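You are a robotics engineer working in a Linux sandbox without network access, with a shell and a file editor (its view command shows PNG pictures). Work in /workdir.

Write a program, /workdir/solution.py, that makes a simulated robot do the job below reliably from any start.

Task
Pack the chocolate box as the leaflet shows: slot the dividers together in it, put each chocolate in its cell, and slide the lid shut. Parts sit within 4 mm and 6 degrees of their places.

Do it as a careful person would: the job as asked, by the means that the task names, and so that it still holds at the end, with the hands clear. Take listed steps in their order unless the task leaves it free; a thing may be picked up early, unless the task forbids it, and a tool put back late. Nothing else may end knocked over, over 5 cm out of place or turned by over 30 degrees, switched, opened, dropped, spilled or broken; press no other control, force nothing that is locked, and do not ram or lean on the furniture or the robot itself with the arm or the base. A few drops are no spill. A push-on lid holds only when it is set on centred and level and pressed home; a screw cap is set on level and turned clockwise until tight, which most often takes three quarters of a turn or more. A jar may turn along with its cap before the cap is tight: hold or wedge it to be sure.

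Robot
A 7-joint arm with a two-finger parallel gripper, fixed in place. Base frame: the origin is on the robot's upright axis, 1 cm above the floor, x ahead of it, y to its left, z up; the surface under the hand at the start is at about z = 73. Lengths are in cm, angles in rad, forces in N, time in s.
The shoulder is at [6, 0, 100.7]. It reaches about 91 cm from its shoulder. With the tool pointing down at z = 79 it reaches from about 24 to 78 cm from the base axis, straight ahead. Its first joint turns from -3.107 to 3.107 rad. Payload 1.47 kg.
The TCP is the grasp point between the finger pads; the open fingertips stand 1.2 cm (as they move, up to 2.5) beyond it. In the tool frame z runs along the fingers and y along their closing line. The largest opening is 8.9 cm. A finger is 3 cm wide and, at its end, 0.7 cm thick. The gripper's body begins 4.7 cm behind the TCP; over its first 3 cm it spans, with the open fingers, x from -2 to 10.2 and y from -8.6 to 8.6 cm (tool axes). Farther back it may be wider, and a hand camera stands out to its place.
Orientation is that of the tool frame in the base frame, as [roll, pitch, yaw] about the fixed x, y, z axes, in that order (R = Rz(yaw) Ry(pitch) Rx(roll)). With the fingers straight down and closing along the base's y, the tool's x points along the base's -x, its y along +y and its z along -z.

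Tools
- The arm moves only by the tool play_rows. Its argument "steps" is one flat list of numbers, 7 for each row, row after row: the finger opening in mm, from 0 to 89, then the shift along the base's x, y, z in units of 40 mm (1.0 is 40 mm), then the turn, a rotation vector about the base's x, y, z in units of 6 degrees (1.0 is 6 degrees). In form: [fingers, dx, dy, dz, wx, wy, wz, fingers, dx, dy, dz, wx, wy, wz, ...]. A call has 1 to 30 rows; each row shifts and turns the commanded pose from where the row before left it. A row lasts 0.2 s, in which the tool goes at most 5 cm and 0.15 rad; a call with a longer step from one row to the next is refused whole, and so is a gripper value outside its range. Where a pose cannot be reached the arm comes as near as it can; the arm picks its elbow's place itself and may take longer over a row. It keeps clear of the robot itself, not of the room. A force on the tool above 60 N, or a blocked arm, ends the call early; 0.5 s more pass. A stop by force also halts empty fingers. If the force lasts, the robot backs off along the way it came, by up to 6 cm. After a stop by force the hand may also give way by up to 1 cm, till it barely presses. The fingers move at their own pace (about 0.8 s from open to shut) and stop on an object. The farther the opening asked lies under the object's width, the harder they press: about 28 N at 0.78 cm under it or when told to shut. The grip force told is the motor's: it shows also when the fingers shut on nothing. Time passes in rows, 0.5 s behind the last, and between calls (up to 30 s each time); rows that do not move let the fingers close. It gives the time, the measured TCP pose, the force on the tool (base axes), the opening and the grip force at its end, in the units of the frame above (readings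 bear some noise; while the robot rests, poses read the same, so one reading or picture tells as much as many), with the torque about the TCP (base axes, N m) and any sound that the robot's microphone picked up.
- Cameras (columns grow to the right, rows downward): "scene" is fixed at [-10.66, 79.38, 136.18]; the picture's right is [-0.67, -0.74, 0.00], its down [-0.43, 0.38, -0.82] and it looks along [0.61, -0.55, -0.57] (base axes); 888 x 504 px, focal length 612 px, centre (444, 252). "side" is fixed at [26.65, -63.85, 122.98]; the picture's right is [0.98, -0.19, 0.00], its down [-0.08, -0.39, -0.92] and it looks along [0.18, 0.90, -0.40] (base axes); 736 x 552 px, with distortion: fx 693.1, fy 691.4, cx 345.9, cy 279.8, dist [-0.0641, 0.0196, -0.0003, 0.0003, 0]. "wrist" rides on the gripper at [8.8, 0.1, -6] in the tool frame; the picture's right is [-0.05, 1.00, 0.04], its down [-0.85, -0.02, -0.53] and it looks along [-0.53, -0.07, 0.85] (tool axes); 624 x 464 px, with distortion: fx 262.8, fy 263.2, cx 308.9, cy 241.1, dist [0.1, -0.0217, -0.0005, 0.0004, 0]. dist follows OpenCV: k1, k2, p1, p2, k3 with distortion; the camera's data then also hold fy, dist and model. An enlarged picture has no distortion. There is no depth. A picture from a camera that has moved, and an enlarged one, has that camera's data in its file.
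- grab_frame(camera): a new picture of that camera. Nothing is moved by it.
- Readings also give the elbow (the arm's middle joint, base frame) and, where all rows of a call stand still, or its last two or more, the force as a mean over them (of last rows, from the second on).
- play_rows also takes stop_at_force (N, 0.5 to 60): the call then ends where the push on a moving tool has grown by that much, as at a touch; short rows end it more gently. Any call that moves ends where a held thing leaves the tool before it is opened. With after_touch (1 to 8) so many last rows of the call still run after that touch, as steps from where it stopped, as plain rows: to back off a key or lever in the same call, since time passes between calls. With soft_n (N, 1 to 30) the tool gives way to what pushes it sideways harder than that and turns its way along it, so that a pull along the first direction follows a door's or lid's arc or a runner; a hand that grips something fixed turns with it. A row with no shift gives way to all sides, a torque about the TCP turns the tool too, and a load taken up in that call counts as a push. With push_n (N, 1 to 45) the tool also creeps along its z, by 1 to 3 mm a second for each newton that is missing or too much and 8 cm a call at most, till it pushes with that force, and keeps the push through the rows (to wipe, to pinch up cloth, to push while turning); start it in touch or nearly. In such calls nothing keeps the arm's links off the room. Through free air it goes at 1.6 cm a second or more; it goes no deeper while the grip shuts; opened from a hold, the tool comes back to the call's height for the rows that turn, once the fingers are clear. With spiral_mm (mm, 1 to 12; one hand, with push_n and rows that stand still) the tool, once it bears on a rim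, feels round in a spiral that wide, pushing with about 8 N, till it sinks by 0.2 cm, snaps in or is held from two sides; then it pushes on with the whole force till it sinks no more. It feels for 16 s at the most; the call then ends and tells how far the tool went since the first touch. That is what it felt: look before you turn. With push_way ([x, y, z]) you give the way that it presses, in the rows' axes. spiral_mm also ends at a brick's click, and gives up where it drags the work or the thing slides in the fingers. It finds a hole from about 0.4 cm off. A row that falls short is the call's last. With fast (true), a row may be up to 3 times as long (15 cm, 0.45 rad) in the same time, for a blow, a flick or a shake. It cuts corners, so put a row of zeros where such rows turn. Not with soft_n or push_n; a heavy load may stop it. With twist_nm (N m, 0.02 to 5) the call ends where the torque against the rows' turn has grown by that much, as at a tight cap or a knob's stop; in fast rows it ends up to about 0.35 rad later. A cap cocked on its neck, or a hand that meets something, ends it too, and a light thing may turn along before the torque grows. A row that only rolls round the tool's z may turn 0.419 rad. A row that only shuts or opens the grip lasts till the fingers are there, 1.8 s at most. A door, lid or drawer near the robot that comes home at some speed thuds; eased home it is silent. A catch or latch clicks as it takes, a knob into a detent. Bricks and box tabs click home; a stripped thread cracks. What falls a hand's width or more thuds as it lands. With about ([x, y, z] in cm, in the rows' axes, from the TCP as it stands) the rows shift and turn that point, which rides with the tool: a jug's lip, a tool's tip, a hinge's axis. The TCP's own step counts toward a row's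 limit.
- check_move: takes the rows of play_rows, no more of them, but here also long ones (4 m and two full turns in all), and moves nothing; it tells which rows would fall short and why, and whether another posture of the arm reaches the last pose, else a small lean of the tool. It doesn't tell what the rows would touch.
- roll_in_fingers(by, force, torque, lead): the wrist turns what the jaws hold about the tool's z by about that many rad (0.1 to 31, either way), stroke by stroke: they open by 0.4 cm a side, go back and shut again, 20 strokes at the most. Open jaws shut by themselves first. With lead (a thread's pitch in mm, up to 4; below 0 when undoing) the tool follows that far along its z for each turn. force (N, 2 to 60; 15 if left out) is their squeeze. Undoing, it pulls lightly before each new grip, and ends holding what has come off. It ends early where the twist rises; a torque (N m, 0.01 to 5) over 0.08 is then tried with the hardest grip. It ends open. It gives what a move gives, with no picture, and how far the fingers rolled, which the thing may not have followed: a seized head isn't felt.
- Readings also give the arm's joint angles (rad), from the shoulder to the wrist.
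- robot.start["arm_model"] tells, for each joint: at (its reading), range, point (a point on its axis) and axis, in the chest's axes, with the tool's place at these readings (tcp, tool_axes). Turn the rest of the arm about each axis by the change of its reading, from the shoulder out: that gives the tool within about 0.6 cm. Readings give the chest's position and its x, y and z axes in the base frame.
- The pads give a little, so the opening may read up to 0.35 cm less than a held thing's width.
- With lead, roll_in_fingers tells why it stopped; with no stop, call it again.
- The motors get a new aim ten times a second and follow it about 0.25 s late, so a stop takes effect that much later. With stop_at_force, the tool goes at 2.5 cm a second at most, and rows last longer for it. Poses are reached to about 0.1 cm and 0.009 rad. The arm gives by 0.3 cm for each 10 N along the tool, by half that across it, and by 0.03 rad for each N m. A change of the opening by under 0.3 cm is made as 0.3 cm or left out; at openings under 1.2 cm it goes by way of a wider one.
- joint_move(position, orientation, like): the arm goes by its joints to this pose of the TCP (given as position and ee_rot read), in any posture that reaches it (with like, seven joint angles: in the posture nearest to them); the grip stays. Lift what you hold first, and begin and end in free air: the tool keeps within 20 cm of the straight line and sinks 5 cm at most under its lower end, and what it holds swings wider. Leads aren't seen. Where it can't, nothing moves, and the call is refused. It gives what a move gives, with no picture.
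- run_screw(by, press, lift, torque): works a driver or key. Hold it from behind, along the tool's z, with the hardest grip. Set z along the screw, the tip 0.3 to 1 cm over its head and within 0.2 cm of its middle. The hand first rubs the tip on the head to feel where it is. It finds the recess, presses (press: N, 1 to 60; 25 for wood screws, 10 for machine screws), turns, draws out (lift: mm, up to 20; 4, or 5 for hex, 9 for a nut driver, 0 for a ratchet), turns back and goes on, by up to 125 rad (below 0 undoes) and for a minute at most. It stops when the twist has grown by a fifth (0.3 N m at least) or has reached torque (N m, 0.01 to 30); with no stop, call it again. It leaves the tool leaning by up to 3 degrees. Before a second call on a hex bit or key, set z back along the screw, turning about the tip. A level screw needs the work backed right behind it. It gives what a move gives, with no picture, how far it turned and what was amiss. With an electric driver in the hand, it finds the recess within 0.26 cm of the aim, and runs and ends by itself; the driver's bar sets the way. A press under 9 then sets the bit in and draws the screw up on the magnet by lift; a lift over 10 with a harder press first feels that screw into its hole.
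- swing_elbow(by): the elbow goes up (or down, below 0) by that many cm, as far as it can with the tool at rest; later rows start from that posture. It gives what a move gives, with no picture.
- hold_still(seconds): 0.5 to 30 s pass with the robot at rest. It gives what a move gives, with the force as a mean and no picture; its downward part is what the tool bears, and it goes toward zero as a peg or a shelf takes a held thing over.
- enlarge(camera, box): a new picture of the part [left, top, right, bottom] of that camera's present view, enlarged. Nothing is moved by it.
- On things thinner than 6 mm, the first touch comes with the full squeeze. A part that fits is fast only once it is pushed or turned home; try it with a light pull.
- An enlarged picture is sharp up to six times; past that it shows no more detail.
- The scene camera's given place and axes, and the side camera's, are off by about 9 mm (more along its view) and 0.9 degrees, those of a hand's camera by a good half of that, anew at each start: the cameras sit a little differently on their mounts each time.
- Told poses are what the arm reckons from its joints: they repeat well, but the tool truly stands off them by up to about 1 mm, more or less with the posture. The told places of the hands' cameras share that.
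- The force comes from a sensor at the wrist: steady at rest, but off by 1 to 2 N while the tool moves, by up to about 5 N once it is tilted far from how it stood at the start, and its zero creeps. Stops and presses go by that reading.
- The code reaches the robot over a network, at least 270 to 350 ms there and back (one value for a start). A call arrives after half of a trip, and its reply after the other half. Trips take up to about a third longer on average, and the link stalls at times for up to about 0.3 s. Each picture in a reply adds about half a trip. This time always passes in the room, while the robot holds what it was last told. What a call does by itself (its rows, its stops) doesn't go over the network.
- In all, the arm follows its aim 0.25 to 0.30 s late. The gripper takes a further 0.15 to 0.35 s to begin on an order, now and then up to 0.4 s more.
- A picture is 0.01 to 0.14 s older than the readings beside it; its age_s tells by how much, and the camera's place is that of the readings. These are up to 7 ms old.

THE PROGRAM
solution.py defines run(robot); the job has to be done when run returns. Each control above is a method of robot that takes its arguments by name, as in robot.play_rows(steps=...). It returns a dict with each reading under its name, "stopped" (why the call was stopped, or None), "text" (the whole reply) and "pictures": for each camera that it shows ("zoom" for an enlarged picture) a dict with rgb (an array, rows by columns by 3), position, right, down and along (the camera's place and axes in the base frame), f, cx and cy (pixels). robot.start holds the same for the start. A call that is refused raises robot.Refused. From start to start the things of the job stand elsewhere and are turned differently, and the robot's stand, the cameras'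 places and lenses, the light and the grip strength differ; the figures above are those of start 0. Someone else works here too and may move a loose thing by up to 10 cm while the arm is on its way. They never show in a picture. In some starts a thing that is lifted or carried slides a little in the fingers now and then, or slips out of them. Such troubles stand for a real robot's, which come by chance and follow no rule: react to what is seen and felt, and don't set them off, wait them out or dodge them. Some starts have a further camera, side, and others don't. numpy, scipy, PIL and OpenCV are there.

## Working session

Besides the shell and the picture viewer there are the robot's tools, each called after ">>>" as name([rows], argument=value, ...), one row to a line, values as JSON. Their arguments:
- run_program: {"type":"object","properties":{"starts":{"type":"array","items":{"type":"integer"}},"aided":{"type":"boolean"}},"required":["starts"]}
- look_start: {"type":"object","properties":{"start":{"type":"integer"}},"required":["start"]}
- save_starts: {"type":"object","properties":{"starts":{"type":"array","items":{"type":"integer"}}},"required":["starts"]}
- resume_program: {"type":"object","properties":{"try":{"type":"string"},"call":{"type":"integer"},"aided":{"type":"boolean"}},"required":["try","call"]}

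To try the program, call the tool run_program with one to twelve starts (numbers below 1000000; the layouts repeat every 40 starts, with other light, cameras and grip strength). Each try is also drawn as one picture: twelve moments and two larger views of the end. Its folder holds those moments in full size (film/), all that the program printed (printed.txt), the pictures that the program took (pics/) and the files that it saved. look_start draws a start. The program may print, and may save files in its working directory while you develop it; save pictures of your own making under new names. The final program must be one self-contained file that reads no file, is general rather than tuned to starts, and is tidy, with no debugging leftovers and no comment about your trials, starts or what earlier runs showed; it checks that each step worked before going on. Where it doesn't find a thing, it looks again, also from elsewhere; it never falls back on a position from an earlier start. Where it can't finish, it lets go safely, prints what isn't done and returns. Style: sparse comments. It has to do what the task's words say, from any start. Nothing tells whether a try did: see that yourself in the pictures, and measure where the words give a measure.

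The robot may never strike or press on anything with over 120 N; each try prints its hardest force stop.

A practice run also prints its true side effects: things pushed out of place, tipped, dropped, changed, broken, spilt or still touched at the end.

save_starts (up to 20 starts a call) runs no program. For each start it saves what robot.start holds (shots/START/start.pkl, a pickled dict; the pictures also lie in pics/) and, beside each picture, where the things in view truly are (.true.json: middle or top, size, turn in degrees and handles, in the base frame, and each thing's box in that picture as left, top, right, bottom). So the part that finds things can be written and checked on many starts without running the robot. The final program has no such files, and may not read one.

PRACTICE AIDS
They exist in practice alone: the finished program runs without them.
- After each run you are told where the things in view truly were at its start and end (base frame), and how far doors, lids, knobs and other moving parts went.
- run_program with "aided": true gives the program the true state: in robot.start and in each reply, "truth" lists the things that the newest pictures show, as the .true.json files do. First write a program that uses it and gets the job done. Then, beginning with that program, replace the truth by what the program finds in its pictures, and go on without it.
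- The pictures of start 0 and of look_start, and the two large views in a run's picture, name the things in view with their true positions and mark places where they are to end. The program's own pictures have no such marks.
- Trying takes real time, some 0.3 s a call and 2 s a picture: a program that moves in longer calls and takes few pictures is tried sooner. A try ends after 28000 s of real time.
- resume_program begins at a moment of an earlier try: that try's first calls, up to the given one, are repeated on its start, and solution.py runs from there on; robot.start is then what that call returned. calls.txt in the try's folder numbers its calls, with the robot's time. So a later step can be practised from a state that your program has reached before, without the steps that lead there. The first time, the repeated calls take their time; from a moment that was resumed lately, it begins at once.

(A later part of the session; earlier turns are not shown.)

```bash
cd /workdir && cat src/j_job.py; sed -n 1,250p src/k_steps.py
```

```text
# ---------------------------------------------------------------- the bench

def around(pose, half, margin, height=0.0):
    return pose(lattice((-half[0] - margin, half[0] + margin), (-half[1] - margin, half[1] + margin), (height,)))


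class Bench:
    """What is known of the work place, and the handling that all steps share."""

    def __init__(self, robot):
        self.arm = Arm(robot)
        self.eyes = Eyes(self.arm)
        scene = self.eyes.camera("scene")
        self.middle = self.arm.bearing(scene.on_level([scene.centre], self.arm.table)[0])
        self.overview, self.box, self.scale, self.kinds, self.source = [], None, 0.96, None, None
        self.watching, self.station = [], None

    def survey(self, shift=0.0, radius=62):
        """Looks down on the table from three high places."""
        arm, views = self.arm, []
        arm.asked = WIDE
        arm.lift_elbow(3)
        bearings = self.middle + (shift + vec(-30, 0, 30)) * DEG
        for bearing in bearings[::1 if arm.bearing(arm.pose.p) < bearings[1] else -1]:
            spot = flat(arm.shoulder) + radius * toward(bearing) + arm.table * Z
            with suppress(Trouble):
                views.append(self.eyes.look_from(ring(spot, 60), 50, off=22 * DEG))
        self.overview = views
        return views

    def surveys(self):
        """The overview at hand, then fresh ones from other places."""
        if self.overview:
            yield self.overview
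        for shift, radius in ((0, 62), (15, 48), (-35, 60), (35, 60)):
            if self.survey(shift, radius):
                yield self.overview

    def read_leaflet(self):
        arm, eyes = self.arm, self.eyes

        def charts(view):
            readings = (read_chart(view, *guess) for guess in chart_guesses(view, arm.table, arm.shoulder))
            return filter(None, readings)

        fixed = [eyes.camera(name) for name in eyes.fixed]
        for view in itertools.chain(fixed, itertools.chain.from_iterable(self.surveys())):
            for pose, size, _ in charts(view):
                arm.leaflet = pose, size * SHEET_SPAN
                close = eyes.look_from(ring(pose.p, 20), 46, -0.45 * toward(arm.bearing(pose.p)), off=8 * DEG)
                for pose, size, self.kinds in charts(close):
                    arm.leaflet = pose, size * SHEET_SPAN
                    return
        raise Trouble("the leaflet's chart cannot be read")

    def measure_box(self):
        """Finds the box, and by it the kit's scale, the table's height and the wrist camera's place."""
        arm, eyes = self.arm, self.eyes
        for overview in self.surveys():
            fits = [box_in([view], arm.table, view.on_level([view.centre], arm.table)[0], 36, self.scale, 2.0)
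                    for view in overview]
            box, score = strongest(fits)
            if score < 0.45:
                continue
            box = level(flat(box.p) + arm.table * Z, box.yaw)
            corners, bearing = around(box, BOX_HALF, 2, 3), arm.bearing(box.p)
            views = [eyes.look_from(corners, distance, turn(Z * bearing) @ slant, bearing + yaw)
                     for distance, slant, yaw in ((36, 0 * Z, -1.2), (17, -0.45 * Y, -0.5), (16, 0.4 * X, 0),
                                                  (30, 0.45 * Y, 0.5), (20, 0 * Z, 1.3))]
            _, box, scale, score = strongest(calibrate(views + overview, pose, self.scale, 1.5)
                                             for pose in (box, box.reversed()))
            note('calibration', score, scale * 19.6, box.p, box.yaw / DEG, _.p)
            if score > 0.6:
                correction, self.box, self.scale, _ = calibrate(views + overview, self.touched(box, scale), scale, 0.02)
                note('recalibration', _, self.scale * 19.6, self.box.p, correction.p)
                arm.table, eyes.correction["wrist"] = self.box.p[2], correction
                self.overview = [view.placed(view.pose @ correction) for view in overview]
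                return
        raise Trouble("the box cannot be found")

    def touched(self, box, scale):
        """The box's pose with its height set right by a touch on its floor."""
        arm = self.arm
        poses = [box @ Pose(spot + fingertip(1.9) * Z, pointing_down(yaw)) for yaw in np.arange(4) * math.pi / 2
                 for spot in scale * lattice((-5, 0, 5), (0,), (BOX_FLOOR,))]
        with suppress(Trouble):
            pose = cheapest([(arm.effort(pose) + 0.1 * pose.gap(arm.pose)[1], pose) for pose in poses], "")
            self.hover(pose, 1.9)
            if not arm.feel(pose.moved(0.6 * Z)):
                free = arm.weigh()
                arm.feel(pose.moved(-0.3 * Z), 25, 0.3)
                if arm.weigh() - free > 1.5:
                    note('touch', arm.pose.p - pose.p, arm.reply['force'][2] - free)
                    return box.moved((arm.pose.p - pose.p) * Z)
        return box

    def track_box(self, view, outline=BOX_RIM, enough=0.62):
        """Updates the box's place from a view; False if it is not where it was."""
        fits = [fit(outline, self.scale, self.box.moved(x * self.box.x), [view], (0.5, 0.5, 0.1, 0, 0, 0.04))
                for x in (0, -0.7, 0.7, -1.4, -2.1, -2.8)]
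        box, score = strongest(fits) if strongest(fits)[1] > fits[0][1] + 0.12 else fits[0]
        note('box', score, box.p - self.box.p, level=2)
        if score > enough:
            self.box = box
        return score > enough

    def look_at_box(self, slant=0 * Z, distance=20, beyond=0.0):
        """A close view of the box, which is searched for if it has been moved."""
        for attempt in range(3):
            corners = around(self.box.moved(beyond / 2 * self.box.x), BOX_HALF + beyond / 2 * X, 1, 3)
            bearing = self.arm.bearing(self.box.p)
            yaw = bearing + (wrap(heading(self.box.y) - bearing, math.pi) if beyond else 0)
            view = self.eyes.look_from(corners, distance, self.box.R @ slant, yaw, (22 if beyond else 18) * DEG)
            if self.track_box(view, BOX_SIDES, 0.7 - 0.1 * attempt) if beyond else self.track_box(view):
                return view
            wide = self.eyes.look_from(ring(self.box.p, 24), 36 + 6 * attempt)
            box, score = box_in([wide], self.arm.table, self.box.p, 14 + 6 * attempt, self.scale)
            note('box searched', score, box.p - self.box.p)
            if score > 0.5:
                self.box = box if box.x @ self.box.x > 0 else box.reversed()
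        raise Trouble("the box has gone out of sight")

    def afar(self, name, beyond):
        return self.eyes.look(around(self.box.moved(beyond / 2 * self.box.x), BOX_HALF + beyond / 2 * X, 4, 4), name)

    def from_afar(self, beyond=0.0):
        """Views by those fixed cameras that see the box well enough to have their places corrected by it."""
        eyes, views, self.watching = self.eyes, [], []
        for name in eyes.fixed:
            view = self.afar(name, beyond)
            pose, score = aligned(view, self.box, self.scale)
            note('aligned', name, score, view.pose.inv()(pose.p), level=2)
            if score > 0.65:
                eyes.correction[name] = eyes.correction[name] @ view.pose.inv() @ pose
                views.append(view.placed(pose))
                self.watching.append(name)
        return views

    def shoved(self):
        """How far the box has given way along its length, as the fixed cameras see it."""
        before = self.box
        views = [self.afar(name, 10) for name in self.watching]
        fits = [fit(BOX_RIM, self.scale, before.moved(-back * before.x), [view], (0.5, 0.5, 0, 0, 0, 0.05))
                for view in views for back in np.arange(-3, 3.6, 0.35)]
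        self.box, _ = strongest([(before, 0.55)] + fits)
        note('shoved', _, before.inv()(self.box.p), wrap(self.box.yaw - before.yaw) / DEG)
        return (before.p - self.box.p) @ before.x

    def in_box(self, points, margin=0.0):
        return (abs(self.box.inv()(points)) < BOX_HALF + margin)[..., :2].all(-1)

    def box_points(self):
        return BOX_RIM.at(self.box, self.scale).points

    def hover(self, pose, opening):
        """Brings the empty hand over a grip."""
        arm = self.arm
        arm.rise(CARRY)
        arm.asked = opening
        arm.travel(self.above(pose, HOVER))

    def carry_to_box(self, place, height=None):
        """Brings the hand over a pose given in the box's frame, and follows the box if it has been moved."""
        def view():
            pose = self.box @ place
            if norm(flat(pose.p - self.arm.pose.p)) > 1:
                self.arm.travel(self.above(pose, CARRY), 3.0)
            if height:
                self.arm.line(pose.moved(height * Z))
            return self.eyes.look()

        seen = view()
        if not self.track_box(seen):
            self.look_at_box()
            seen = view()
            self.track_box(seen)
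        return seen

    def above(self, pose, height):
        return pose.moved((self.arm.table + height - pose.p[2]) * Z)

    def take(self, pose, width, closed=0.0, slack=0.35, short=0.3):
        """Goes down from over the grip, shuts the fingers and checks what is between them."""
        arm, opening = self.arm, self.arm.asked
        arm.settle(self.above(pose, arm.pose.p[2] - arm.table), 0.07, 4)
        if arm.feel(pose, 4.5) and arm.pose.p[2] > pose.p[2] + short:
            raise Trouble("the fingers met something on the way down")
        self.source = arm.pose, opening
        arm.jaws(closed)
        note('took', arm.opening, width, arm.reply['finger_force'], arm.pose.p - pose.p, level=2)
        if abs(arm.opening - width) > slack or arm.reply["finger_force"] < 1.2:
            raise Trouble("the fingers did not get hold of the part")

    def drag(self, spots, shift, angle=0.0):
        """Draws and turns a flat part under the shut fingertips, set on one of the spots."""
        arm = self.arm
        yaws = arm.bearing(spots[0]) + np.arange(-2, 2) * 45 * DEG
        poses = [(lean + 0.2 * norm(spot - spots[0]), pose) for spot in spots for lean, pose in grips(spot, 0, yaws)]
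        pose = cheapest([(cost + arm.effort(pose, self.above(pose, HOVER)) + 0.1 * abs(arm.posture(pose)[2]), pose)
                         for cost, pose in poses if finger_room(pose, 0, self.box_points()) > 0.1],
                        "the part is out of reach")
        self.hover(pose, 0)
        arm.feel(pose.moved(-1.5 * Z), 3)
        goal = min((Pose(arm.pose.p + shift, turn(Z * by) @ arm.pose.R) for by in (angle, -angle)), key=arm.effort)
        arm.play(arm.steps(arm.pose, goal, 0.5), push_n=4, push_way=[0, 0, -1])
        note('dragged', shift, arm.reply['force'], arm.reply['stopped'])

    def let_go(self, opening):
        self.source, self.arm.load = None, NO_LOAD
        with suppress(Slipped):
            self.arm.jaws(opening)

    def put_back(self):
        """Returns what the fingers hold to where it came from and lifts the hand."""
        arm = self.arm
        if self.source:
            pose, opening = self.source
            try:
                if arm.pose.gap(pose)[0] > 0.5:
                    arm.rise(CARRY, 1.0)
                    arm.travel(self.above(pose, CARRY), 2.5)
                    arm.settle(self.above(pose, HOVER))
                    arm.feel(pose)
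            except Trouble as trouble:
                print(f"While putting a part back: {trouble}.")
            self.let_go(opening)
        arm.rise(CARRY)


# ---------------------------------------------------------------- the steps

class Stock:
    """Where to look first for parts of one sort: where one slipped out, then where they were."""

    def __init__(self, bench):
        self.bench, self.spot, self.lost = bench, None, None

    def places(self):
        if self.lost is not None:
            yield self.lost
            self.lost = None
        if self.spot is not None:
            yield self.spot


class Step:
    """A piece of the job: `act` works at it and `done` looks whether it is finished."""

    name, tries = "", 6

    def __init__(self, bench, stock=None):
        self.bench, self.arm, self.eyes, self.scale = bench, bench.arm, bench.eyes, bench.scale
        self.stock, self.attempt = stock or Stock(bench), 0

    def run(self):
        for self.attempt in range(self.tries + 1):
            try:
                if self.attempt and self.done():
                    return
                if self.attempt < self.tries:
                    self.act()
            except Trouble as trouble:
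                print(f"{self.name}: {trouble}.")
                note('at', self.arm.pose.p, self.arm.reply['time'], self.arm.reply['stopped'])
                if isinstance(trouble, Slipped) and self.bench.source:
                    self.stock.lost = flat(self.arm.pose.p) + (self.arm.table + 1.5) * Z
                    self.bench.let_go(self.bench.source[1])
                self.bench.put_back()
        raise Trouble("it did not work after several attempts")

    def make_room(self):
        """Checks each new place of the box, and moves the box if it cannot be worked on there."""
        bench = self.bench
        if bench.station is None or norm(bench.box.p - bench.station) > 2:
            with suppress(Trouble):
                PlaceBox(bench).run()
            bench.station = bench.box.p


def bare_table(view, plan, box, scale):
    """Each grid point's distance from anything but the table top and the box."""
    colour = np.log(cv2.GaussianBlur(plan.picture(view, view.colour, box.p[2]), (0, 0), 0.8) + 8)
    tint = np.dstack([colour[..., 0] - colour[..., 1], colour[..., 2] - colour[..., 1], colour[..., 1]])
    beyond = (abs(box.inv()(plan.ground)) - scale * BOX_HALF)[..., :2].max(2)
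    usual = np.nanmedian(tint[(beyond > 2) & (beyond < 7)], 0)
    bare = (abs(tint - usual + (0, 0, 0.15)) < (0.06, 0.06, 0.4)).all(2)
    bare = ndimage.median_filter(bare, 3) | (beyond < 1.8)
    return ndimage.distance_transform_edt(np.pad(bare, 1))[1:-1, 1:-1] * plan.cell


class PlaceBox(Step):
    """Moves the box, only if need be: to where the arm can fill and shut it, or back to where it stood."""

    name, tries = "Making room", 3

    def __init__(self, bench, home=None):
        super().__init__(bench)
        self.home = home

    def awkward(self, box):
        def at(x, yaws):
            return min(self.arm.effort(box @ Pose(vec(x, 0, 8), pointing_down(yaw))) for yaw in yaws)

        across = math.pi / 2, -math.pi / 2
        lid = min(at(10, [yaw]) + at(31, [yaw]) for yaw in across)
        astray = 0 if self.home is None else norm(box.p - self.home)
        return lid if math.isinf(lid) else lid + at(-7, across) + at(0, (0, math.pi)) + max(0, astray - 1)

    def done(self):
        return self.awkward(self.bench.box) < 4

    def act(self):
        bench, arm = self.bench, self.arm
        if self.done():
            return
        arm.asked = WIDE
        goal, grip, lift = self.choose(self.eyes.look_from(ring(bench.box.p, 40), 42))
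        bench.look_at_box()
        note('moving box', goal.p - bench.box.p, wrap(goal.yaw - bench.box.yaw) / DEG, lift)
        bench.hover(bench.box @ grip, 1.9)
        if not bench.track_box(self.eyes.look()):
            raise Trouble("the box is no longer where it was")
        bench.take(bench.box @ grip, BOX_WALL * self.scale)
        try:
            arm.line(arm.pose.moved(lift * Z), 1.0)
            arm.line((goal @ grip).moved(lift * Z), 1.2)
            arm.feel(goal @ grip, 6, 0.3)
        finally:
            held = arm.pose @ grip.inv()
            bench.box = level(flat(held.p) + arm.table * Z, held.yaw)
            bench.let_go(1.9)
            bench.look_at_box()

    def choose(self, view):
        """The nearest easy place for the box, the grip on its wall and how high to lift it."""
        box, scale = self.bench.box, self.scale
        plan = Plan(box.p, 30, 0.3)
        free = bare_table(view, plan, box, scale)
        foot = scale * BOX_HALF * lattice(np.linspace(-1, 1, 15), np.linspace(-1, 1, 9))
        walls = [pair for side in (1, -1) for pair in grips(scale * vec(0, side * 4.975, 3.55), BOX_WALL)]
        places = []
        for shift, degrees in itertools.product(lattice(range(-12, 13, 2), range(-12, 13, 2)), range(-140, 141, 10)):
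            goal = level(box.p + shift, box.yaw + degrees * DEG)
            room = free[plan.index(goal(foot))].min()
            if room > 0.8:
                cost = 0.1 * norm(shift) + (norm(shift) > 4.5) + abs(degrees) / 60 + max(0, 1.8 - room)
                places.append((cost, goal))
        options = []
        for cost, goal in sorted(places, key=lambda place: place[0]):
            if options and cost > min(option[0] for option in options):
                break
            cost += self.awkward(goal)
            if math.isfinite(cost):
                way = [box.blend(goal, share) for share in np.linspace(0, 1, 11)]
                clear = min(free[plan.index(pose(foot))].min() for pose in way) > 0.6
                options += [(cost + 2 * (not clear) + lean + self.arm.effort(*(pose @ grip for pose in way[::2])) / 3,
                             (goal, grip, 0.7 if clear else 4.8)) for lean, grip in walls if lean < 1.6]
        return cheapest(options, "there is no room to turn the box")


class Divider(Step):
    """Takes a divider off the block and pushes it down between the box's ribs."""

    tries = 9

    def __init__(self, bench, stock, length, x):
        super().__init__(bench, stock)
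        self.length = length
        self.name = "The long divider" if length == LONG else f"Short divider {SLOTS.index(x) + 1}"
        self.seat = level(self.scale * vec(x, 0, BOX_FLOOR + DIVIDER_HIGH), 0 if length == LONG else math.pi / 2)
        self.in_slot, self.tried, self.awkward = None, [], False

    def done(self):
        view = self.bench.look_at_box(self.slant())
        seat, fits = self.bench.box @ self.seat, []
        for height, pitch in itertools.product(np.arange(0, 2.9, 0.4), (0, -1.4, 1.4)):
            guess = seat.nudged(vec(0, 0, height, 0, pitch / self.length, 0))
            pose, score = fit(divider_top(self.length, ends=False), self.scale, guess, [view],
                              (0, 0, 0.3, 0, 0.08, 0), (0.25, 0.2, 0.15, 0.1))
            fits.append((score * min(1.0, 1.5 * shine([view], pose, 0.8 * self.length)), pose))
        score, pose = max(fits, key=lambda pair: pair[0])
        self.in_slot = pose if score > 0.5 else None
        note(self.name, score, pose.p[2] - seat.p[2], pose.tilt, level=2)
        return score > 0.5 and pose.p[2] - seat.p[2] + abs(pose.x[2]) * self.length / 2 < 0.28

    def slant(self):
        """Looking across the divider shows how high it stands."""
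        outward = self.bench.box.R.T @ toward(self.arm.bearing(self.bench.box.p))
        return 0.55 * self.seat.y * (1 if self.seat.y @ outward > 0 else -1)

    def act(self):
        if self.in_slot is not None:
            return self.press()
        self.make_room()
        stock = self.stock
        stock.find(self.length)
        try:
            fallen = [face for length, face in stock.fallen if length == self.length]
            options = self.options(stock.standing)
            if fallen and (self.bench.in_box(fallen[0].p) or not options):
                grip = Fallen(self, stock.examine(self.length, fallen[self.attempt % len(fallen)])).fetch()
            else:
                grip = self.fetch(*cheapest(options, "no divider can be gripped"))
            self.insert(grip)
        except Trouble:
            stock.across = None
            raise

    def seats(self, grip):
        seat = self.bench.box @ self.seat
        return [(self.arm.effort(pose @ grip, self.bench.above(pose @ grip, CARRY)), pose)
                for pose in (seat, seat.reversed())]

    def grips(self, depths):
        """The grips on the faces with which the divider can be put in its slot, with their costs."""
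        spots = (2.3, -2.3, 0, 6.7, -6.7) if self.length == LONG else (2.2, -2.2, 0)
        for x, depth in itertools.product(spots, depths):
            for lean, grip in grips(vec(x * self.scale, 0, -depth), DIVIDER_THICK):
                cost = min(cost for cost, _ in self.seats(grip))
                if math.isfinite(cost):
                    yield cost + lean + (depth < 1) + 0.4 * abs(abs(x) - 2.2) + 0.7 * (x * grip.x[0] > 0), grip

    def options(self, standing):
        options = []
        for part in (pose for length, pose in standing if length == self.length):
            obstacles = self.stock.obstacles(part)
            misses = sum(norm(part.p - spot) < 0.3 for spot in self.tried)
            for (cost, grip), opening in itertools.product(self.grips((1.1, 0.6)), (1.3, 0.8)):
                for skew in sorted(range(-20, 21, 4), key=abs):
                    pose = skewed(part @ grip, skew)
                    effort = self.arm.effort(pose, self.bench.above(pose, HOVER))
                    room = finger_room(pose, opening, obstacles)
                    if math.isfinite(effort) and room > 0.05:
                        cost += effort + abs(skew) / 2 + 8 * max(0, 0.35 - room) + 4 * (misses + (opening < 1))
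                        options.append((cost, (part, grip, skew, opening)))
                        break
        return options

    def fetch(self, part, grip, skew, opening):
        bench = self.bench
        note('grip', grip.p, grip.tilt / DEG, skew, opening, level=2)
        self.tried.append(part.p)
        bench.hover(skewed(part @ grip, skew), opening)
        view = self.eyes.look(around(part, (self.length / 2, 0), 1))
        part, score = fit(divider_top(self.length), self.scale, part, [view],
                          (0.1, 0.2, 0, 0, 0, 0.03), (0.25, 0.2, 0.15, 0.1))
        score *= min(1.0, 1.5 * shine([view], part, self.length * self.scale))
        note('hover', score, level=2)
        if score < 0.45:
            raise Trouble("the divider is no longer where it was")
        bench.take(skewed(part @ grip, skew), DIVIDER_THICK * self.scale, slack=0.17 + abs(skew) / 40)
        grip = part.inv() @ skewed(self.arm.pose, -skew)
        self.arm.rise(CARRY, 1.0)
        return grip

    def insert(self, grip):
        bench, scale = self.bench, self.scale
        seat = bench.box.inv() @ cheapest(self.seats(grip), "the slot is out of reach")
        clear = (BOX_TOP - BOX_FLOOR) * scale + 0.5
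        for aside, along in ((0, 0), (0, 0), (0.1, 0.1), (-0.1, -0.1), (0.15, -0.2), (-0.15, 0.2)):
            grip = self.in_hand(bench.carry_to_box(seat @ grip, clear), grip)
            goal = bench.box @ seat @ grip.moved(vec(along, aside, 0))
            if self.lower(goal):
                return bench.let_go(1.3)
            note('blocked', arm.pose.p - goal.p, arm.reply['force'])
        raise Trouble("the divider does not go between the ribs")

    def lower(self, goal):
        """Goes just past the rim, the ribs' tops and the notches in turn; False if one of them bears."""
        arm, scale = self.arm, self.scale
        for height, tolerance in ((BOX_TOP - BOX_FLOOR, 0.06), (DIVIDER_HIGH, 0.045), (DIVIDER_HIGH / 2, None)):
            if tolerance:
                ready = goal.moved((height * scale + 0.35) * Z)
                arm.play(arm.steps(arm.pose, ready, 2.0))
                arm.settle(ready, tolerance, self.length / 2)
            free = arm.weigh()
            if arm.feel(goal.moved((height * scale - 0.45) * Z), 5, 0.3) or arm.weigh() - free > 0.9:
                return False
            note('lower', height, arm.pose.p - goal.p, arm.reply['force'][2] - free)
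```

```bash
cd /workdir && sed -n 250,560p src/k_steps.py
```

```text
            note('lower', height, arm.pose.p - goal.p, arm.reply['force'][2] - free)
        arm.feel(goal.moved(-0.1 * Z), 6, 0.3)
        note('gap', arm.pose.p - goal.p, arm.reply['force'], level=2)
        return True

    def in_hand(self, view, grip):
        """The grip as it is now, since the divider may have slid."""
        expected = self.arm.pose @ grip.inv()
        part, score = held_divider(view, self.bench.from_afar(), self.length, self.scale, expected, grip(2 * Z))
        note('in hand', score, expected.inv()(part.p), turn_of(expected.R.T @ part.R), level=2)
        if self.arm.opening < 0.12:
            raise Slipped("the divider is no longer in the fingers")
        return part.inv() @ self.arm.pose if score > 0.5 else grip

    def press(self):
        """Presses a divider that stands high in its slot with the shut fingertips."""
        bench, arm, top = self.bench, self.arm, self.in_slot
        x = math.copysign(min(abs(top.x[2]) * 30, 0.25 * self.length), top.x[2])
        seat = bench.box @ self.seat
        poses = [(lean, seat @ grip) for lean, grip in grips(x * X, 0, np.arange(4) * math.pi / 2)]
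        pose = cheapest([(3 * lean + arm.effort(pose), pose) for lean, pose in poses], "the slot is out of reach")
        arm.asked = 0
        arm.travel(bench.above(pose, CARRY))
        arm.feel(pose.moved(-0.4 * Z), 15, 0.3)


class Fallen:
    """Gets a fallen divider between the pads; one that lies flat is first laid on the box's wall."""

    def __init__(self, step, face):
        self.step, self.bench, self.arm, self.face = step, step.bench, step.arm, face
        self.width, self.half = step.scale * DIVIDER_HIGH, step.scale * step.length / 2
        self.stood = Pose(vec(0, self.width, -DIVIDER_THICK) / 2, turn(-X * 90 * DEG))
        self.obstacles = np.vstack([step.stock.obstacles(face), step.stock.block])
        self.holds = list(step.grips([1.2]))

    def fetch(self):
        options = self.scoops(self.face, self.obstacles) if self.face.y[2] > 0.6 else []
        if not options:
            options = self.scoops(self.lay_on_wall(), None)
        grip, pose, opening = cheapest(options, "the divider is out of reach")
        arm, start = self.arm, pose.moved(-1.7 * pose.z)
        self.bench.hover(start, opening)
        if arm.feel(start, 4.5) or arm.feel(pose, 4.5, 0.3):
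            raise Trouble("the fingers met something on the way down")
        arm.jaws(0)
        note('scoop', arm.opening, arm.reply['force'], arm.pose.p - pose.p, pose.tilt / DEG)
        upright = level(self.face.p + (self.width - 1.5) * Z, self.face.yaw)
        self.bench.source = min(upright @ grip, upright.reversed() @ grip, key=arm.effort), opening
        arm.play(arm.steps(arm.pose, arm.pose.moved(2.8 * Z - 0.8 * pose.z), 0.3))
        arm.rise(CARRY, 1.0)
        note('scooped', arm.opening)
        if arm.opening < 0.12:
            raise Slipped("the fingers did not get hold of the part")
        return grip.moved(0.3 * (opening - 1.3) * Z)

    def scoops(self, face, obstacles):
        """Grips on the faces in which the fingers come in aslant and the divider turns to follow them."""
        options = []
        for (cost, grip), skew in itertools.product(self.holds, range(-40, 41, 10)):
            pose = face @ self.stood @ Pose(-0.75 * Z, turn(X * skew * DEG)) @ grip.moved(0.75 * Z)
            opening = 1.3 + abs(skew) / 45
            if pose.z[2] < -0.6 and (obstacles is None or finger_room(pose, opening, obstacles) > 0):
                cost += self.arm.effort(pose.moved(2 * Z), self.bench.above(pose, CARRY))
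                options.append((cost + abs(skew) / 10 + 12 * grip.tilt, (grip, pose, opening)))
        return [option for option in options if math.isfinite(option[0])]

    def rests(self):
        """Places on the box's walls, with the top edge jutting out, and the costs of the new grip there."""
        box = self.bench.box
        walls = [(x, side * 5.05, (1 - side) * math.pi / 2) for x in (0, -4, 4) for side in (1, -1)]
        for x, y, yaw in walls + [(-9.5, 0, math.pi / 2)]:
            rest = level(self.step.scale * vec(x, y, BOX_TOP + DIVIDER_THICK), yaw)
            room = np.linalg.norm(flat(self.obstacles - (box @ rest)(9 * Y)), axis=1).min()
            cost = min((cost for cost, _ in self.scoops(box @ rest, None)), default=math.inf)
            yield cost + max(0, 6 - room) + abs(x) / 20, rest

    def edge_grips(self):
        """Grips across the divider's height, with the fingertips as level as the pads allow."""
        bench, rests, options = self.bench, list(self.rests()), []
        for x in np.arange(0.6 - self.half, self.half - 0.5, 0.7):
            for lean, grip in grips(vec(x, 0, -0.6), self.width):
                skew = np.clip(math.asin((self.face @ grip).y[2]) / DEG, -12, 12)
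                pose = skewed(self.face @ grip, skew).moved(-abs(skew) / 40 * Z)
                room = finger_room(pose.moved(0.3 * Z), self.width + 0.7, self.obstacles)
                if room > 0:
                    cost = (self.arm.effort(pose, bench.above(pose, HOVER)) + 12 * abs(pose.x[2])
                            + 0.3 * (lean + abs(x)) + 6 * max(0, 0.6 - room))
                    options += [(cost + more + self.arm.effort(bench.above(bench.box @ rest @ grip, CARRY)),
                                 (pose, skew, rest)) for more, rest in rests]
        return [option for option in options if math.isfinite(option[0])]

    def lay_on_wall(self):
        bench, arm = self.bench, self.arm
        options = [] if self.step.awkward else self.edge_grips()
        self.step.awkward = bool(options)  # until the grip has held
        if not options:
            self.free()
            raise Trouble("the divider had to be moved clear")
        pose, skew, rest = cheapest(options, "")
        bench.hover(pose, self.width + 0.7)
        bench.take(pose.moved(-0.5 * Z), self.width, self.width - 0.6,
                   short=1.2 + abs(skew) / 40 + 1.5 * abs(pose.x[2]))
        grip = self.face.inv() @ skewed(arm.pose, -skew)
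        grip = grip.moved(-grip.p[1] * Y)
        note('rest', rest.p, grip.p, skew)
        arm.rise(CARRY, 1.0)
        self.step.awkward = False
        bench.carry_to_box(rest @ grip)
        goal = bench.box @ rest @ grip
        arm.settle(bench.above(goal, HOVER), 0.06, self.half)
        arm.feel(goal.moved(-0.3 * Z), 3, 0.3)
        note('laid', arm.pose.p - goal.p, arm.reply['force'], arm.opening)
        bench.let_go(self.width + 0.7)
        self.step.stock.lost = (bench.box @ rest).p
        return bench.box @ rest

    def room(self, shift):
        """How good a place the divider would have, moved by this much: clear of things, yet near the box."""
        spots = self.face(lattice(vec(0, -0.7, 0.7) * self.half, (0,))) + shift
        clear = np.linalg.norm(flat(self.obstacles - spots[:, None]), axis=2).min(1)
        return np.minimum(clear, 4).mean() - 0.05 * norm(spots[0] - self.bench.box.p)

    def free(self):
        """Moves the divider to where there is more room: a flat one is drawn, any other pushed."""
        bench, arm, face = self.bench, self.arm, self.face
        if face.tilt < 0.2 and face.p[2] < arm.table + 1.2:
            shift = max(4 * toward(face.yaw + np.arange(8) * 45 * DEG), key=self.room)
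            roomy = np.linalg.norm(flat(self.obstacles - face.p - shift), axis=1).min() > 3
            return bench.drag(face(lattice(vec(0, -0.5, 0.5) * self.half, (0,))), shift, roomy * 50 * DEG)
        pose, shift = cheapest(self.pushes(), "the divider cannot be got at")
        bench.hover(pose, 0)
        arm.settle(bench.above(pose, HOVER), 0.07, 4)
        arm.feel(pose, 3)
        arm.feel(arm.pose.moved(shift), 8)
        note('pushed', shift, arm.pose.p - pose.p, arm.reply['stopped'])

    def pushes(self):
        """Pushes that topple a divider standing on its head, or else shift it along and off the block."""
        bench, face = self.bench, self.face
        high = face(math.copysign(self.width / 2, face.y[2]) * Y) - 0.5 * Z
        beneath = np.linalg.norm(flat(self.step.stock.block - face.p), axis=1) < 2.6
        on_block = beneath.sum() > 20 and abs(face.x[2]) < 0.07
        far = 12 if on_block else 5
        if on_block:
            high[2] = max(high[2] - 0.4, self.arm.table + BLOCK_TOP * bench.scale + 0.14)
        if face.y[2] < -0.7:
            pushes = [(high + x * face.x, -unit(flat(face.z)), 5) for x in (0, 1 - self.half, self.half - 1)]
        else:
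            pushes = [(high - side * self.half * face.x + y * flat(face.p - high), side * unit(flat(face.x)), far)
                      for side in (1, -1) for y in (0.3, 0, 1, 2)[:2 if on_block else 4]]
        for (spot, way, far), yaw in itertools.product(pushes, (90, -90, 0, 180)):
            passed = self.obstacles - np.arange(far + 1)[:, None, None] * way
            for lean, pose in grips(spot - 2.3 * way, 0, [heading(way) + yaw * DEG]):
                if lean < 1.1 and finger_room(pose, 0, passed).min() > 0:
                    effort = self.arm.effort(pose, pose.moved(far * way), bench.above(pose, HOVER))
                    yield effort + 2 * lean + (yaw % 180 == 0) - self.room((far - 1.5) * way), (pose, far * way)


class DividerStock(Stock):
    """The dividers that are not yet in their slots."""

    def __init__(self, bench):
        super().__init__(bench)
        self.across, self.standing, self.fallen, self.block = None, [], [], NO_LOAD

    def spots(self):
        bench = self.bench
        yield from self.places()
        for views in bench.surveys():
            known = [(bench.box.p, 13)] + [(spot, 13) for spot in (lid_spot(bench, views), sweets_spot(bench, views))
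                                           if spot is not None]
            yield from clutter(views, bench.box.p, bench.arm.table, known)[:2]

    def find(self, length):
        bench = self.bench
        bench.arm.asked = WIDE
        for spot in self.spots():
            if bench.arm.radius(spot) < 92 and self.look(spot, length):
                if spot is not self.lost:
                    self.spot = np.mean([pose.p for _, pose in self.standing + self.fallen], 0)
                self.across = self.standing[0][1].y if self.standing and not self.fallen else None
                return
        raise Trouble("no such divider is to be seen")

    def look(self, spot, length):
        """Tells whether there is such a divider; fallen ones are looked for once anything is amiss."""
        bench, table = self.bench, self.bench.arm.table
        across = toward(bench.arm.bearing(spot) + 0.9) if self.across is None else self.across
        radius = 18 if spot is self.lost else 14
        views = bench.eyes.look_twice(spot, radius, across=across)
        if self.across is None:
            views.append(bench.eyes.look_from(ring(spot, radius), 27, 0.3 * np.cross(across, Z)))
        found = dividers_in(views, spot, 16, table, bench.scale, [length, SHORT, SHORT, SHORT])
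        self.standing, self.fallen = [pair for pair in found if not bench.in_box(pair[1].p)], []
        if length not in dict(self.standing) or self.across is None and self.spot is not None:
            self.add_fallen(views, spot, 16)
        note('dividers', len(self.standing), [(n, f.p, f.y[2], f.x[2]) for n, f in self.fallen], level=2)
        return length in dict(self.standing + self.fallen)

    def add_fallen(self, views, spot, radius):
        bench = self.bench
        found = fallen_in(views, spot, radius, bench.arm.table, bench.scale)
        self.fallen = [(length, face) for length, face in found if face.y[2] < 0.92]
        for length, face in self.fallen:
            self.standing = [(size, pose) for size, pose in self.standing
                             if (abs(face.inv()(pose.p)) > (length / 2, 1.9, 0.8)).any()]
            for view in views:
                view.hide(around(face, bench.scale * vec(length, DIVIDER_HIGH) / 2, 0.35, -0.1))
        wood = woodwork(views, spot, bench.arm.table)
        self.block = wood[~bench.in_box(wood)]

    def examine(self, length, face):
        """The fallen divider as views from right across it show it."""
        eyes = self.bench.eyes
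        views = eyes.look_twice(face.p, 13, 22, unit(np.cross(Z, face.x)), 0.45)
        self.add_fallen(views + [eyes.look_from(ring(face.p, 13), 22)], face.p, 6)
        note('examined', [(n, f.p, f.y[2], f.x[2]) for n, f in self.fallen])
        return cheapest([(norm(pose.p - face.p), pose) for size, pose in self.fallen if size == length],
                        "the fallen divider cannot be made out")

    def obstacles(self, wanted):
        """Points on the box and on the other dividers."""
        outlines = [shape(length).at(pose, self.bench.scale)
                    for shape, found in ((divider_top, self.standing), (divider_face, self.fallen))
                    for length, pose in found if pose is not wanted]
        return np.vstack([outline.points for outline in outlines] + [self.bench.box_points()])


def sweets_spot(bench, views, kind=None):
    """The middle of the chocolates that the overview shows outside the box."""
    height = bench.arm.table + PLATTER * bench.scale
    found = [pair for view in views
             for pair in chocolates_in([view], view.on_level([view.centre * (1, 0.8)], height)[0], 34, bench.scale)]
    spots = np.array([pose.p for sort, pose in found if sort in ((kind,) if kind else ("red", "gold"))
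                      and not bench.in_box(pose.p, 1)]).reshape(-1, 3)
    if not len(spots):
        return None
    near = np.linalg.norm(spots[:, None] - spots, axis=2) < 18
    return spots[near[near.sum(1).argmax()]].mean(0)


def lid_spot(bench, views):
    height = bench.arm.table + 1.4
    lid, score = strongest(lid_in([view], view.on_level([view.centre * (1, 0.8)], height)[0], 34, bench.scale)
                           for view in views)
    return lid.p if score > 0.65 else None


class Platter(Stock):
    """The chocolates that are not yet in the box."""

    def spots(self, kind):
        yield from self.places()
        for views in self.bench.surveys():
            spot = sweets_spot(self.bench, views, None if self.spot is None else kind)
            if spot is not None:
                yield spot

    def find(self, kind):
        bench = self.bench
        bench.arm.asked = WIDE
        for spot in self.spots(kind):
            spot = flat(spot) + (bench.arm.table + PLATTER * bench.scale) * Z
            views = bench.eyes.look_twice(spot, 17, 29)
            found = [(sort, Pose(flat(pose.p) + spot[2] * Z) if -0.35 < pose.p[2] - spot[2] else pose)
                     for sort, pose in chocolates_in(views, spot, 18, bench.scale, 0.8)
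                     if not bench.in_box(pose.p, 1)]
            note('sweets', len(found), level=2)
            if any(sort == kind for sort, _ in found):
                self.spot = np.mean([pose.p for _, pose in found], 0)
                return found
        raise Trouble(f"no {kind} chocolate is to be seen")


class Chocolate(Step):
    """Takes a chocolate gently and lets it into its cell from just above the dividers."""

    def __init__(self, bench, platter, index):
        super().__init__(bench, platter)
        self.kind, self.cell = bench.kinds[index], self.scale * CELLS[index]
        self.name = f"Chocolate {index + 1} ({self.kind})"
        self.width, self.still_needed, self.released = 2.8 * self.scale, bench.kinds[index:].count(self.kind), False
        self.loose, self.height = self.width + 0.35, GRIP_HEIGHTS[self.kind]
        along = np.arange(-9.5, 9.5, 0.12)
        walls = [lattice(along, (-4.6, 4.6, -5.1, 5.1), (3.3, 4, BOX_TOP)),
                 lattice((-9.05, -9.5), along, (3.3, 4, BOX_TOP)),
                 lattice((9.05, 9.5), along, (GROOVE,)),
                 lattice(along, (-0.15, 0.15), (3.3,)),
                 lattice(np.add.outer(SLOTS, (-0.15, 0.15)).ravel(), along, (3.3,)),
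                 lattice(along[::4], along[::4], (2.9,))]
        walls = self.scale * np.vstack(walls) - self.cell
        self.walls = walls[np.linalg.norm(flat(walls), axis=1) < 3.8]

    def done(self):
        view = self.bench.look_at_box(flat(self.cell) / 20, 18 + 2 * self.attempt)
        cell = self.bench.box(self.cell)
        pose, score = fit_chocolate([view], self.kind, self.scale, Pose(cell))
        there = score > 0.6 and kind_at([view], pose, self.scale) == self.kind
        note(self.name, score, there, (pose.p - cell) @ self.bench.box.R, level=2 if there and norm(pose.p - cell) < 0.25 else 1)
        return there

    def act(self):
        self.make_room()
        sweets = self.stock.find(self.kind)
        if self.released and [kind for kind, _ in sweets].count(self.kind) < self.still_needed:
            raise Trouble("the chocolate is not seen to sit right in its cell")
        self.insert(self.fetch(*self.choose(sweets)))

    def drops(self, grip):
        """Tool poses that hold the chocolate as low in its cell as the fingers can go, with their costs."""
```

```bash
cd /workdir && sed -n 560,880p src/k_steps.py
```

```text
        """Tool poses that hold the chocolate as low in its cell as the fingers can go, with their costs."""
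        falls, options = np.arange(0.4, 4.6, 0.04), []
        for yaw in np.arange(8) * 45 * DEG:
            turned = level(0 * Z, yaw - heading(grip.y)) @ grip
            room = finger_room(turned, self.loose, self.walls - falls[:, None, None] * Z)
            fall = falls[room < 0.07].max() + 0.1
            pose = self.bench.box @ turned.moved(self.cell + fall * Z)
            options.append((4 * fall + self.arm.effort(pose, self.bench.above(pose, CARRY)), pose))
        return options

    def choose(self, sweets):
        """The chocolate and the grip; one near the fingers' edge lets them go down beside the box's walls."""
        holds, options = [], []
        upright = grips(self.height * self.scale * Z, self.width, [0])
        for (lean, grip), offset in itertools.product(upright, (0, 0.95, -0.95, 1.05, -1.05)):
            grip = grip.moved(offset * grip.x)
            holds.append((1.5 * lean + 0.5 * abs(offset) + min(cost for cost, _ in self.drops(grip)), grip))
        for kind, part in sweets:
            if kind != self.kind:
                continue
            others = [ring(pose(self.scale * height * Z), self.scale * radius) for sort, pose in sweets
                      if pose is not part for radius, height in CUP + PROFILES[sort]]
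            obstacles = np.vstack(others + [self.bench.box_points(), ring(part.p, 3.2, 40)])
            for (cost, grip), yaw in itertools.product(holds, np.arange(24) * 15 * DEG):
                pose = part @ level(0 * Z, yaw) @ grip
                room = finger_room(pose, self.width + 0.8, obstacles)
                if room > 0.05:
                    cost += self.arm.effort(pose, self.bench.above(pose, HOVER)) + 4 * max(0, 0.7 - room)
                    options.append((cost + 0.1 * abs(self.arm.posture(pose)[2]), (part, part.inv() @ pose)))
        return cheapest(options, "no such chocolate can be gripped")

    def fetch(self, part, grip):
        bench = self.bench
        bench.hover(part @ grip, self.width + 0.8)
        view = self.eyes.look(ring(part(Z), 4))
        seen, score = fit_chocolate([view], self.kind, self.scale, part)
        note('hover', score, seen.p - part.p, grip.tilt / DEG, level=2)
        if score < 0.65:
            raise Trouble("the chocolate is no longer where it was")
        self.height = max(0.9, self.height - 0.15)  # should another attempt be needed, it grips deeper
        bench.take(seen @ grip, self.width, self.width - 0.4)
        grip = seen.inv() @ self.arm.pose
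        self.arm.rise(CARRY, 1.0)
        return grip.moved(-grip.y * (grip.p @ grip.y))

    def insert(self, grip):
        bench, arm = self.bench, self.arm
        place = bench.box.inv() @ cheapest(self.drops(grip), "the cell is out of reach")
        bench.carry_to_box(place)
        goal = bench.box @ place
        for ready in (bench.above(goal, BOX_TOP + 3.4), goal.moved(0.4 * Z)):
            if ready.p[2] > goal.p[2] and not arm.feel(ready, 4.5):
                arm.settle(ready, 0.06, 3)
        arm.feel(goal, 4.5, 0.3)
        note('drop', arm.pose.p - goal.p, arm.reply['stopped'], arm.reply['finger_force'], arm.reply['force'][2], (goal @ grip.inv()).p[2] - bench.box(self.cell)[2], (grip.inv().p)[0])
        self.released = True
        bench.let_go(self.loose)


class Lid(Step):
    """Takes the lid by its handle, feeds it into the grooves and pushes it shut."""

    name, tries = "The lid", 8

    def __init__(self, bench):
        super().__init__(bench)
        self.shut = Pose(self.scale * vec(BOX_WALL - BOX_HALF[0] + LID_HALF[0], 0, GROOVE + LID_THICK))
        self.mouth = (2 * BOX_HALF[0] - BOX_WALL) * self.scale
        self.handle = Pose(self.scale * flat(HANDLE))
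        self.tips = lattice((-9,), (-4.5, 4.5))
        self.in_grooves, self.home, self.pushes = None, None, 0

    def in_box(self, out, lift=0.0):
        """The lid's pose when it lacks this much of being shut."""
        return self.bench.box @ self.shut.moved(out * X + lift * Z)

    def done(self):
        self.arm.asked = WIDE
        beyond = 17 if self.in_grooves is None else max(12, self.in_grooves + 1)
        view, fits = self.bench.look_at_box(distance=30, beyond=beyond), []
        for out in np.arange(0, self.mouth - 3, 0.5):
            lid, score = fit_lid([view], self.scale, self.in_box(out), (0.4, 0.1, 0.05, 0, 0, 0.01), LID_ENDS)
            window = math.prod(support([(view, edge.at(lid, self.scale))], 0.25, 0.35) for edge in LID_WINDOW)
            fits.append((lid, (0.9 + 0.1 * score) * window * has_handle([view], lid, self.scale)))
        lid, score = strongest(fits)
        out = self.in_box(0).inv()(lid.p)[0]
        self.in_grooves = out if score > 0.4 else None
        note('lid at', score, out)
        return score > 0.4 and out < 0.1 + 0.02 * self.pushes

    def act(self):
        if self.in_grooves is not None:
            return self.push(self.in_grooves)
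        if self.home is None:
            self.home = self.bench.box.p
        lid = self.find()
        depth = self.depth(lid)
        if depth is None:
            PlaceBox(self.bench, self.home).run()
        elif depth > 4:
            return self.push(self.mouth - depth)
        options = self.options(lid)
        if all(math.isinf(cost) for cost, _ in options):
            return self.drag(lid)
        grip = self.fetch(lid, *cheapest(options, ""))
        if depth is None:
            return self.feed(grip)
        free = self.arm.weigh() - 0.4
        self.arm.play(self.arm.steps(self.arm.pose, self.in_box(self.mouth - depth, 0.1) @ grip, 0.5))
        self.bench.from_afar(10)
        self.slide(grip, depth, free)

    def depth(self, lid):
        """How far the lid's tip already sticks in the grooves, if it does."""
        x, y, z = self.in_box(self.mouth).inv()(lid(-self.scale * LID_HALF[0] * X)) + self.scale * LID_HALF[0] * X
        return -x if x < -0.2 and abs(y) < 0.7 and abs(z) < 0.55 and lid.x @ self.bench.box.x > 0.97 else None

    def find(self):
        bench = self.bench
        self.arm.asked = WIDE
        for spot in itertools.chain(self.stock.places(), (lid_spot(bench, views) for views in bench.surveys())):
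            if spot is not None:
                views = self.eyes.look_twice(spot, 13)
                lid, score = strongest(lid_in(views, flat(spot) + (self.arm.table + height) * Z, 12, self.scale)
                                       for height in (1.2, 3.8))
                note('lid', score, level=2)
                if score > 0.65:
                    self.stock.spot = lid.p
                    return lid
        raise Trouble("the lid is not to be seen")

    def width(self, grip):
        return 2 * self.scale * HANDLE_HALF[abs(grip.y).argmax()]

    def grips(self):
        """Grips across the handle and, at a price, on its ends."""
        tip = self.handle.p + 0.3 * Z
        for price, half, yaw in zip((0, 1.5), HANDLE_HALF, (math.pi / 2, 0)):
            for lean, grip in grips(tip, 2 * half * self.scale, (yaw, yaw + math.pi)):
                yield price + lean, grip.moved(1.15 * math.sin(grip.tilt) * Z)

    def options(self, lid):
        """Grips with their skews; only in the narrow grip does the lid turn to follow the pads."""
        options = []
        for (cost, grip), skew in itertools.product(self.grips(), range(-15, 16, 3)):
            cost += abs(skew) / 3.5 * self.width(grip)
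            grip = grip.moved((self.width(grip) / 2 + 0.7) * abs(skew) * DEG * Z)
            if abs(grip.y[1]) > 0.5:
                grip, skew = skewed(grip, skew), 0
            pose = skewed(lid @ grip, skew)
            cost += self.arm.effort(pose, self.bench.above(pose, HOVER),
                                    self.in_box(self.mouth - 8) @ grip, self.in_box(self.mouth + 2.5) @ grip)
            options.append((cost if cost < 20 else math.inf, (grip, skew)))
        return options

    def drag(self, lid):
        shift = -12 * toward(self.arm.bearing(lid.p))
        self.bench.drag(lid(lattice((0, -2, -4, -6), (0, -2, 2))), shift)
        self.stock.spot = lid.p + shift

    def fetch(self, lid, grip, skew):
        bench, arm = self.bench, self.arm
        note('lid grip', self.width(grip), grip.tilt / DEG, skew, lid.tilt / DEG)
        bench.hover(skewed(lid @ grip, skew), self.width(grip) + 1.3)
        lid, score = fit(LID_FRAME, self.scale, lid, [self.eyes.look()], (0.5, 0.5, 0.05, 0, 0, 0.04))
        note('hover', score, level=2)
        if score < 0.55:
            raise Trouble("the lid is no longer where it was")
        bench.take(skewed(lid @ grip, skew), self.width(grip), slack=0.45 + abs(skew) / 40)
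        return lid.inv() @ skewed(arm.pose, -skew)

    def locate(self, views, lid, slack, wide):
        """The lid's pose in the views; a wide search tries it drooping and rolled, the mildest first."""
        fits = [(lid, 0)]
        turns = lattice((0, -2, 2, -4, 4), np.arange(-9, 7.1, 0.75)) if wide else [0 * Z]
        for angles in sorted(turns, key=norm):
            if views and strongest(fits)[1] < 0.8:
                guess = lid @ self.handle.nudged(np.r_[0 * Z, angles * DEG]) @ self.handle.inv()
                pose, score = fit_lid(views, self.scale, guess, slack)
                fits.append((pose, score - 0.03 * (wrap(pose.yaw - guess.yaw) / slack[5]) ** 2))
        seen, score = strongest(fits)
        if views: note('lid in hand', len(views), len(fits), score, lid.inv()(seen(-9 * X)) + 9 * X, turn_of(lid.R.T @ seen.R), level=2)
        return (seen, True) if score > 0.6 else (lid, False)

    def in_hand(self, grip):
        """The grip as it is now: the wrist camera shows how the lid sits, the others where its tip hangs."""
        close = [self.eyes.look()] if grip.x[0] < 0.5 else []
        lid, known = self.locate(close, self.arm.pose @ grip.inv(), (0.1, 0.5, 0.3, 0.08, 0.03, 0.03), True)
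        afar = self.bench.from_afar(10)
        lid, seen = self.locate(afar, lid, (0.1, 0.1, 0.1, 0.008, 0.01 if known else 0.03, 0.007), not known)
        if (close or afar) and not (known or seen):
            raise Trouble("the lid does not sit right in the fingers")
        return lid.inv() @ self.arm.pose

    def feed(self, grip):
        """Brings the lid's tip into the grooves; where it misses them, the box gives way."""
        bench, arm = self.bench, self.arm
        arm.load = grip.inv()(around(Pose(), LID_HALF, 0))
        arm.rise(CARRY + 2, 1.0)
        arm.travel(bench.above(self.in_box(self.mouth + 2.5) @ grip, CARRY + 2), 2.5)
        arm.line(self.in_box(self.mouth + 2.5, 0.5) @ grip, 1.0)
        for lift in (0.0, -0.1, 0.12):
            ready = self.in_box(self.mouth + 0.5, lift)
            for _ in range(4):
                grip = self.in_hand(grip)
                if abs((arm.pose @ grip.inv())(self.tips) - ready(self.tips)).max() < 0.11:
                    break
                arm.settle(ready @ grip, 0.05, 18)
            grip = self.touched(grip)
            arm.settle(ready @ grip, 0.05, 18)
            free = arm.weigh()
            stopped = arm.feel(arm.pose.moved(-2 * bench.box.x), 6, 0.3)
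            depth = 1.5 - (bench.shoved() if bench.watching else self.shoved_by_feel(free))
            if not stopped and (depth > 0.85 or depth > 0.4 and arm.weigh() - free < -0.4):
                return self.slide(grip, depth, free)
            note('!! lid blocked', lift, depth)
            arm.line(self.in_box(self.mouth + 2.5, lift) @ grip, 0.6)
            bench.shoved()
        raise Trouble("the lid does not enter the grooves")

    def touched(self, grip):
        """The grip with the tip's height set right by a touch on top of the rails."""
        arm, top, error = self.arm, (BOX_TOP - GROOVE) * self.scale, 0.0
        outside, inside = (self.in_box(self.mouth + out, top + 0.6) @ grip for out in (0.5, -1.3))
        arm.line(outside, 1.0)
        arm.line(inside, 1.0)
        free = arm.weigh()
        for drop in np.arange(0.3, 1.4, 0.2):
            arm.line(inside.moved(-drop * Z))
            bearing = arm.weigh() - free
            note('tip', ((arm.pose @ grip.inv())(-8 * X) - self.in_box(0, top).p)[2], bearing)
            if bearing > 0.6:
                error = ((arm.pose @ grip.inv())(-8 * X) - self.in_box(0, top).p)[2] + 0.05 * bearing
                break
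        arm.line(inside, 1.0)
        arm.line(outside, 1.0)
        note('tip error', error)
        return self.handle.nudged(vec(0, 0, 0, 0, error / 16.3, 0)) @ self.handle.inv() @ grip

    def shoved_by_feel(self, free):
        """A tip that has entered is held down by the rails; any other has pushed the box along."""
        bench, arm, pose = self.bench, self.arm, self.arm.pose
        for lift in (0.25, 0.5, 0.75):
            arm.line(pose.moved(lift * Z))
            note('lifted', lift, arm.reply['force'][2] - free)
            if arm.weigh() - free < -0.8:
                arm.line(pose)
                return 0.0
        bench.box = bench.box.moved(-1.5 * bench.box.x)
        return 1.5

    def slide(self, grip, depth, free):
        """Slides the lid on until the grooves can bear it; it must rest on the box, not lift it."""
        bench, arm = self.bench, self.arm
        track, shoved = (bench.box.inv() @ arm.pose).moved(depth * X), 0.0
        try:
            while depth + 1.2 * shoved < 7 and shoved < 3.5:
                for _ in range(4):
                    bearing = arm.weigh() - free
                    if abs(bearing - 0.15) > 0.55:
                        track = track.moved(np.clip(0.04 * bearing + math.copysign(0.04, bearing), -0.16, 0.16) * Z)
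                    if bearing > -0.8:
                        break
                    arm.line(bench.box @ track.moved(-depth * X))
                    note('lowered', bearing)
                if arm.feel(bench.box @ track.moved(-(depth + 2.2) * X), 8, 0.45):
                    raise Trouble("the lid sticks in the grooves")
                way = max(0.0, bench.shoved())
                depth, shoved = depth + 2.2 - way, shoved + way
        finally:
            self.stock.spot = (arm.pose @ grip.inv()).p
            bench.let_go(self.width(grip) + 1.3)

    def push(self, out):
        """Eases the lid home with the finger behind its handle.

        Short rising strokes take the lid's weight off the grooves, so that the loose box stays put."""
        bench, arm = self.bench, self.arm
        grip = cheapest([(3 * cost + arm.effort(self.in_box(0) @ grip, self.in_box(out) @ grip), grip)
                         for cost, grip in self.grips() if abs(grip.y[0]) > 0.5], "the lid's handle is out of reach")
        arm.asked = self.width(grip) + 1.6
        arm.travel(bench.above(self.in_box(out) @ grip, CARRY))
        if arm.feel(self.in_box(out) @ grip):
            raise Trouble("the fingers met something on the way down")
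        path, stroke = [arm.pose], ((1.35, 0.85), (0.95, 0.85), (1.05, 0))
        for start, (ahead, lift) in itertools.product(np.arange(out, 1.5, -0.65), stroke):
            corner = self.in_box(start - ahead, lift) @ grip
            path += arm.steps(path[-1], corner, 0.35) + [corner]
        arm.play(path[1:] + arm.steps(path[-1], self.in_box(-1.6, 0.4) @ grip, 0.35), stop_at_force=15)
        self.pushes += 1
        note('pushed', arm.reply['force'], arm.reply['stopped'])
        arm.line(arm.pose.moved(0.6 * bench.box.x))


def run(robot):
    bench = Bench(robot)
    doing = "Looking over the table"
    try:
        bench.survey()
        bench.read_leaflet()
        bench.measure_box()
        stock, platter = DividerStock(bench), Platter(bench)
        steps = [Divider(bench, stock, LONG, 0.0)] + [Divider(bench, stock, SHORT, x) for x in SLOTS]
        steps += [Chocolate(bench, platter, index) for index in range(len(CELLS))]
        steps += [Lid(bench)]
        for step in steps:
            doing = step.name
            step.run()
        print("The box is packed and its lid is shut.")
    except Exception as trouble:
        print(f"Not done from this step on. {doing}: {trouble}.")
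    with suppress(Trouble):
        bench.put_back()
```

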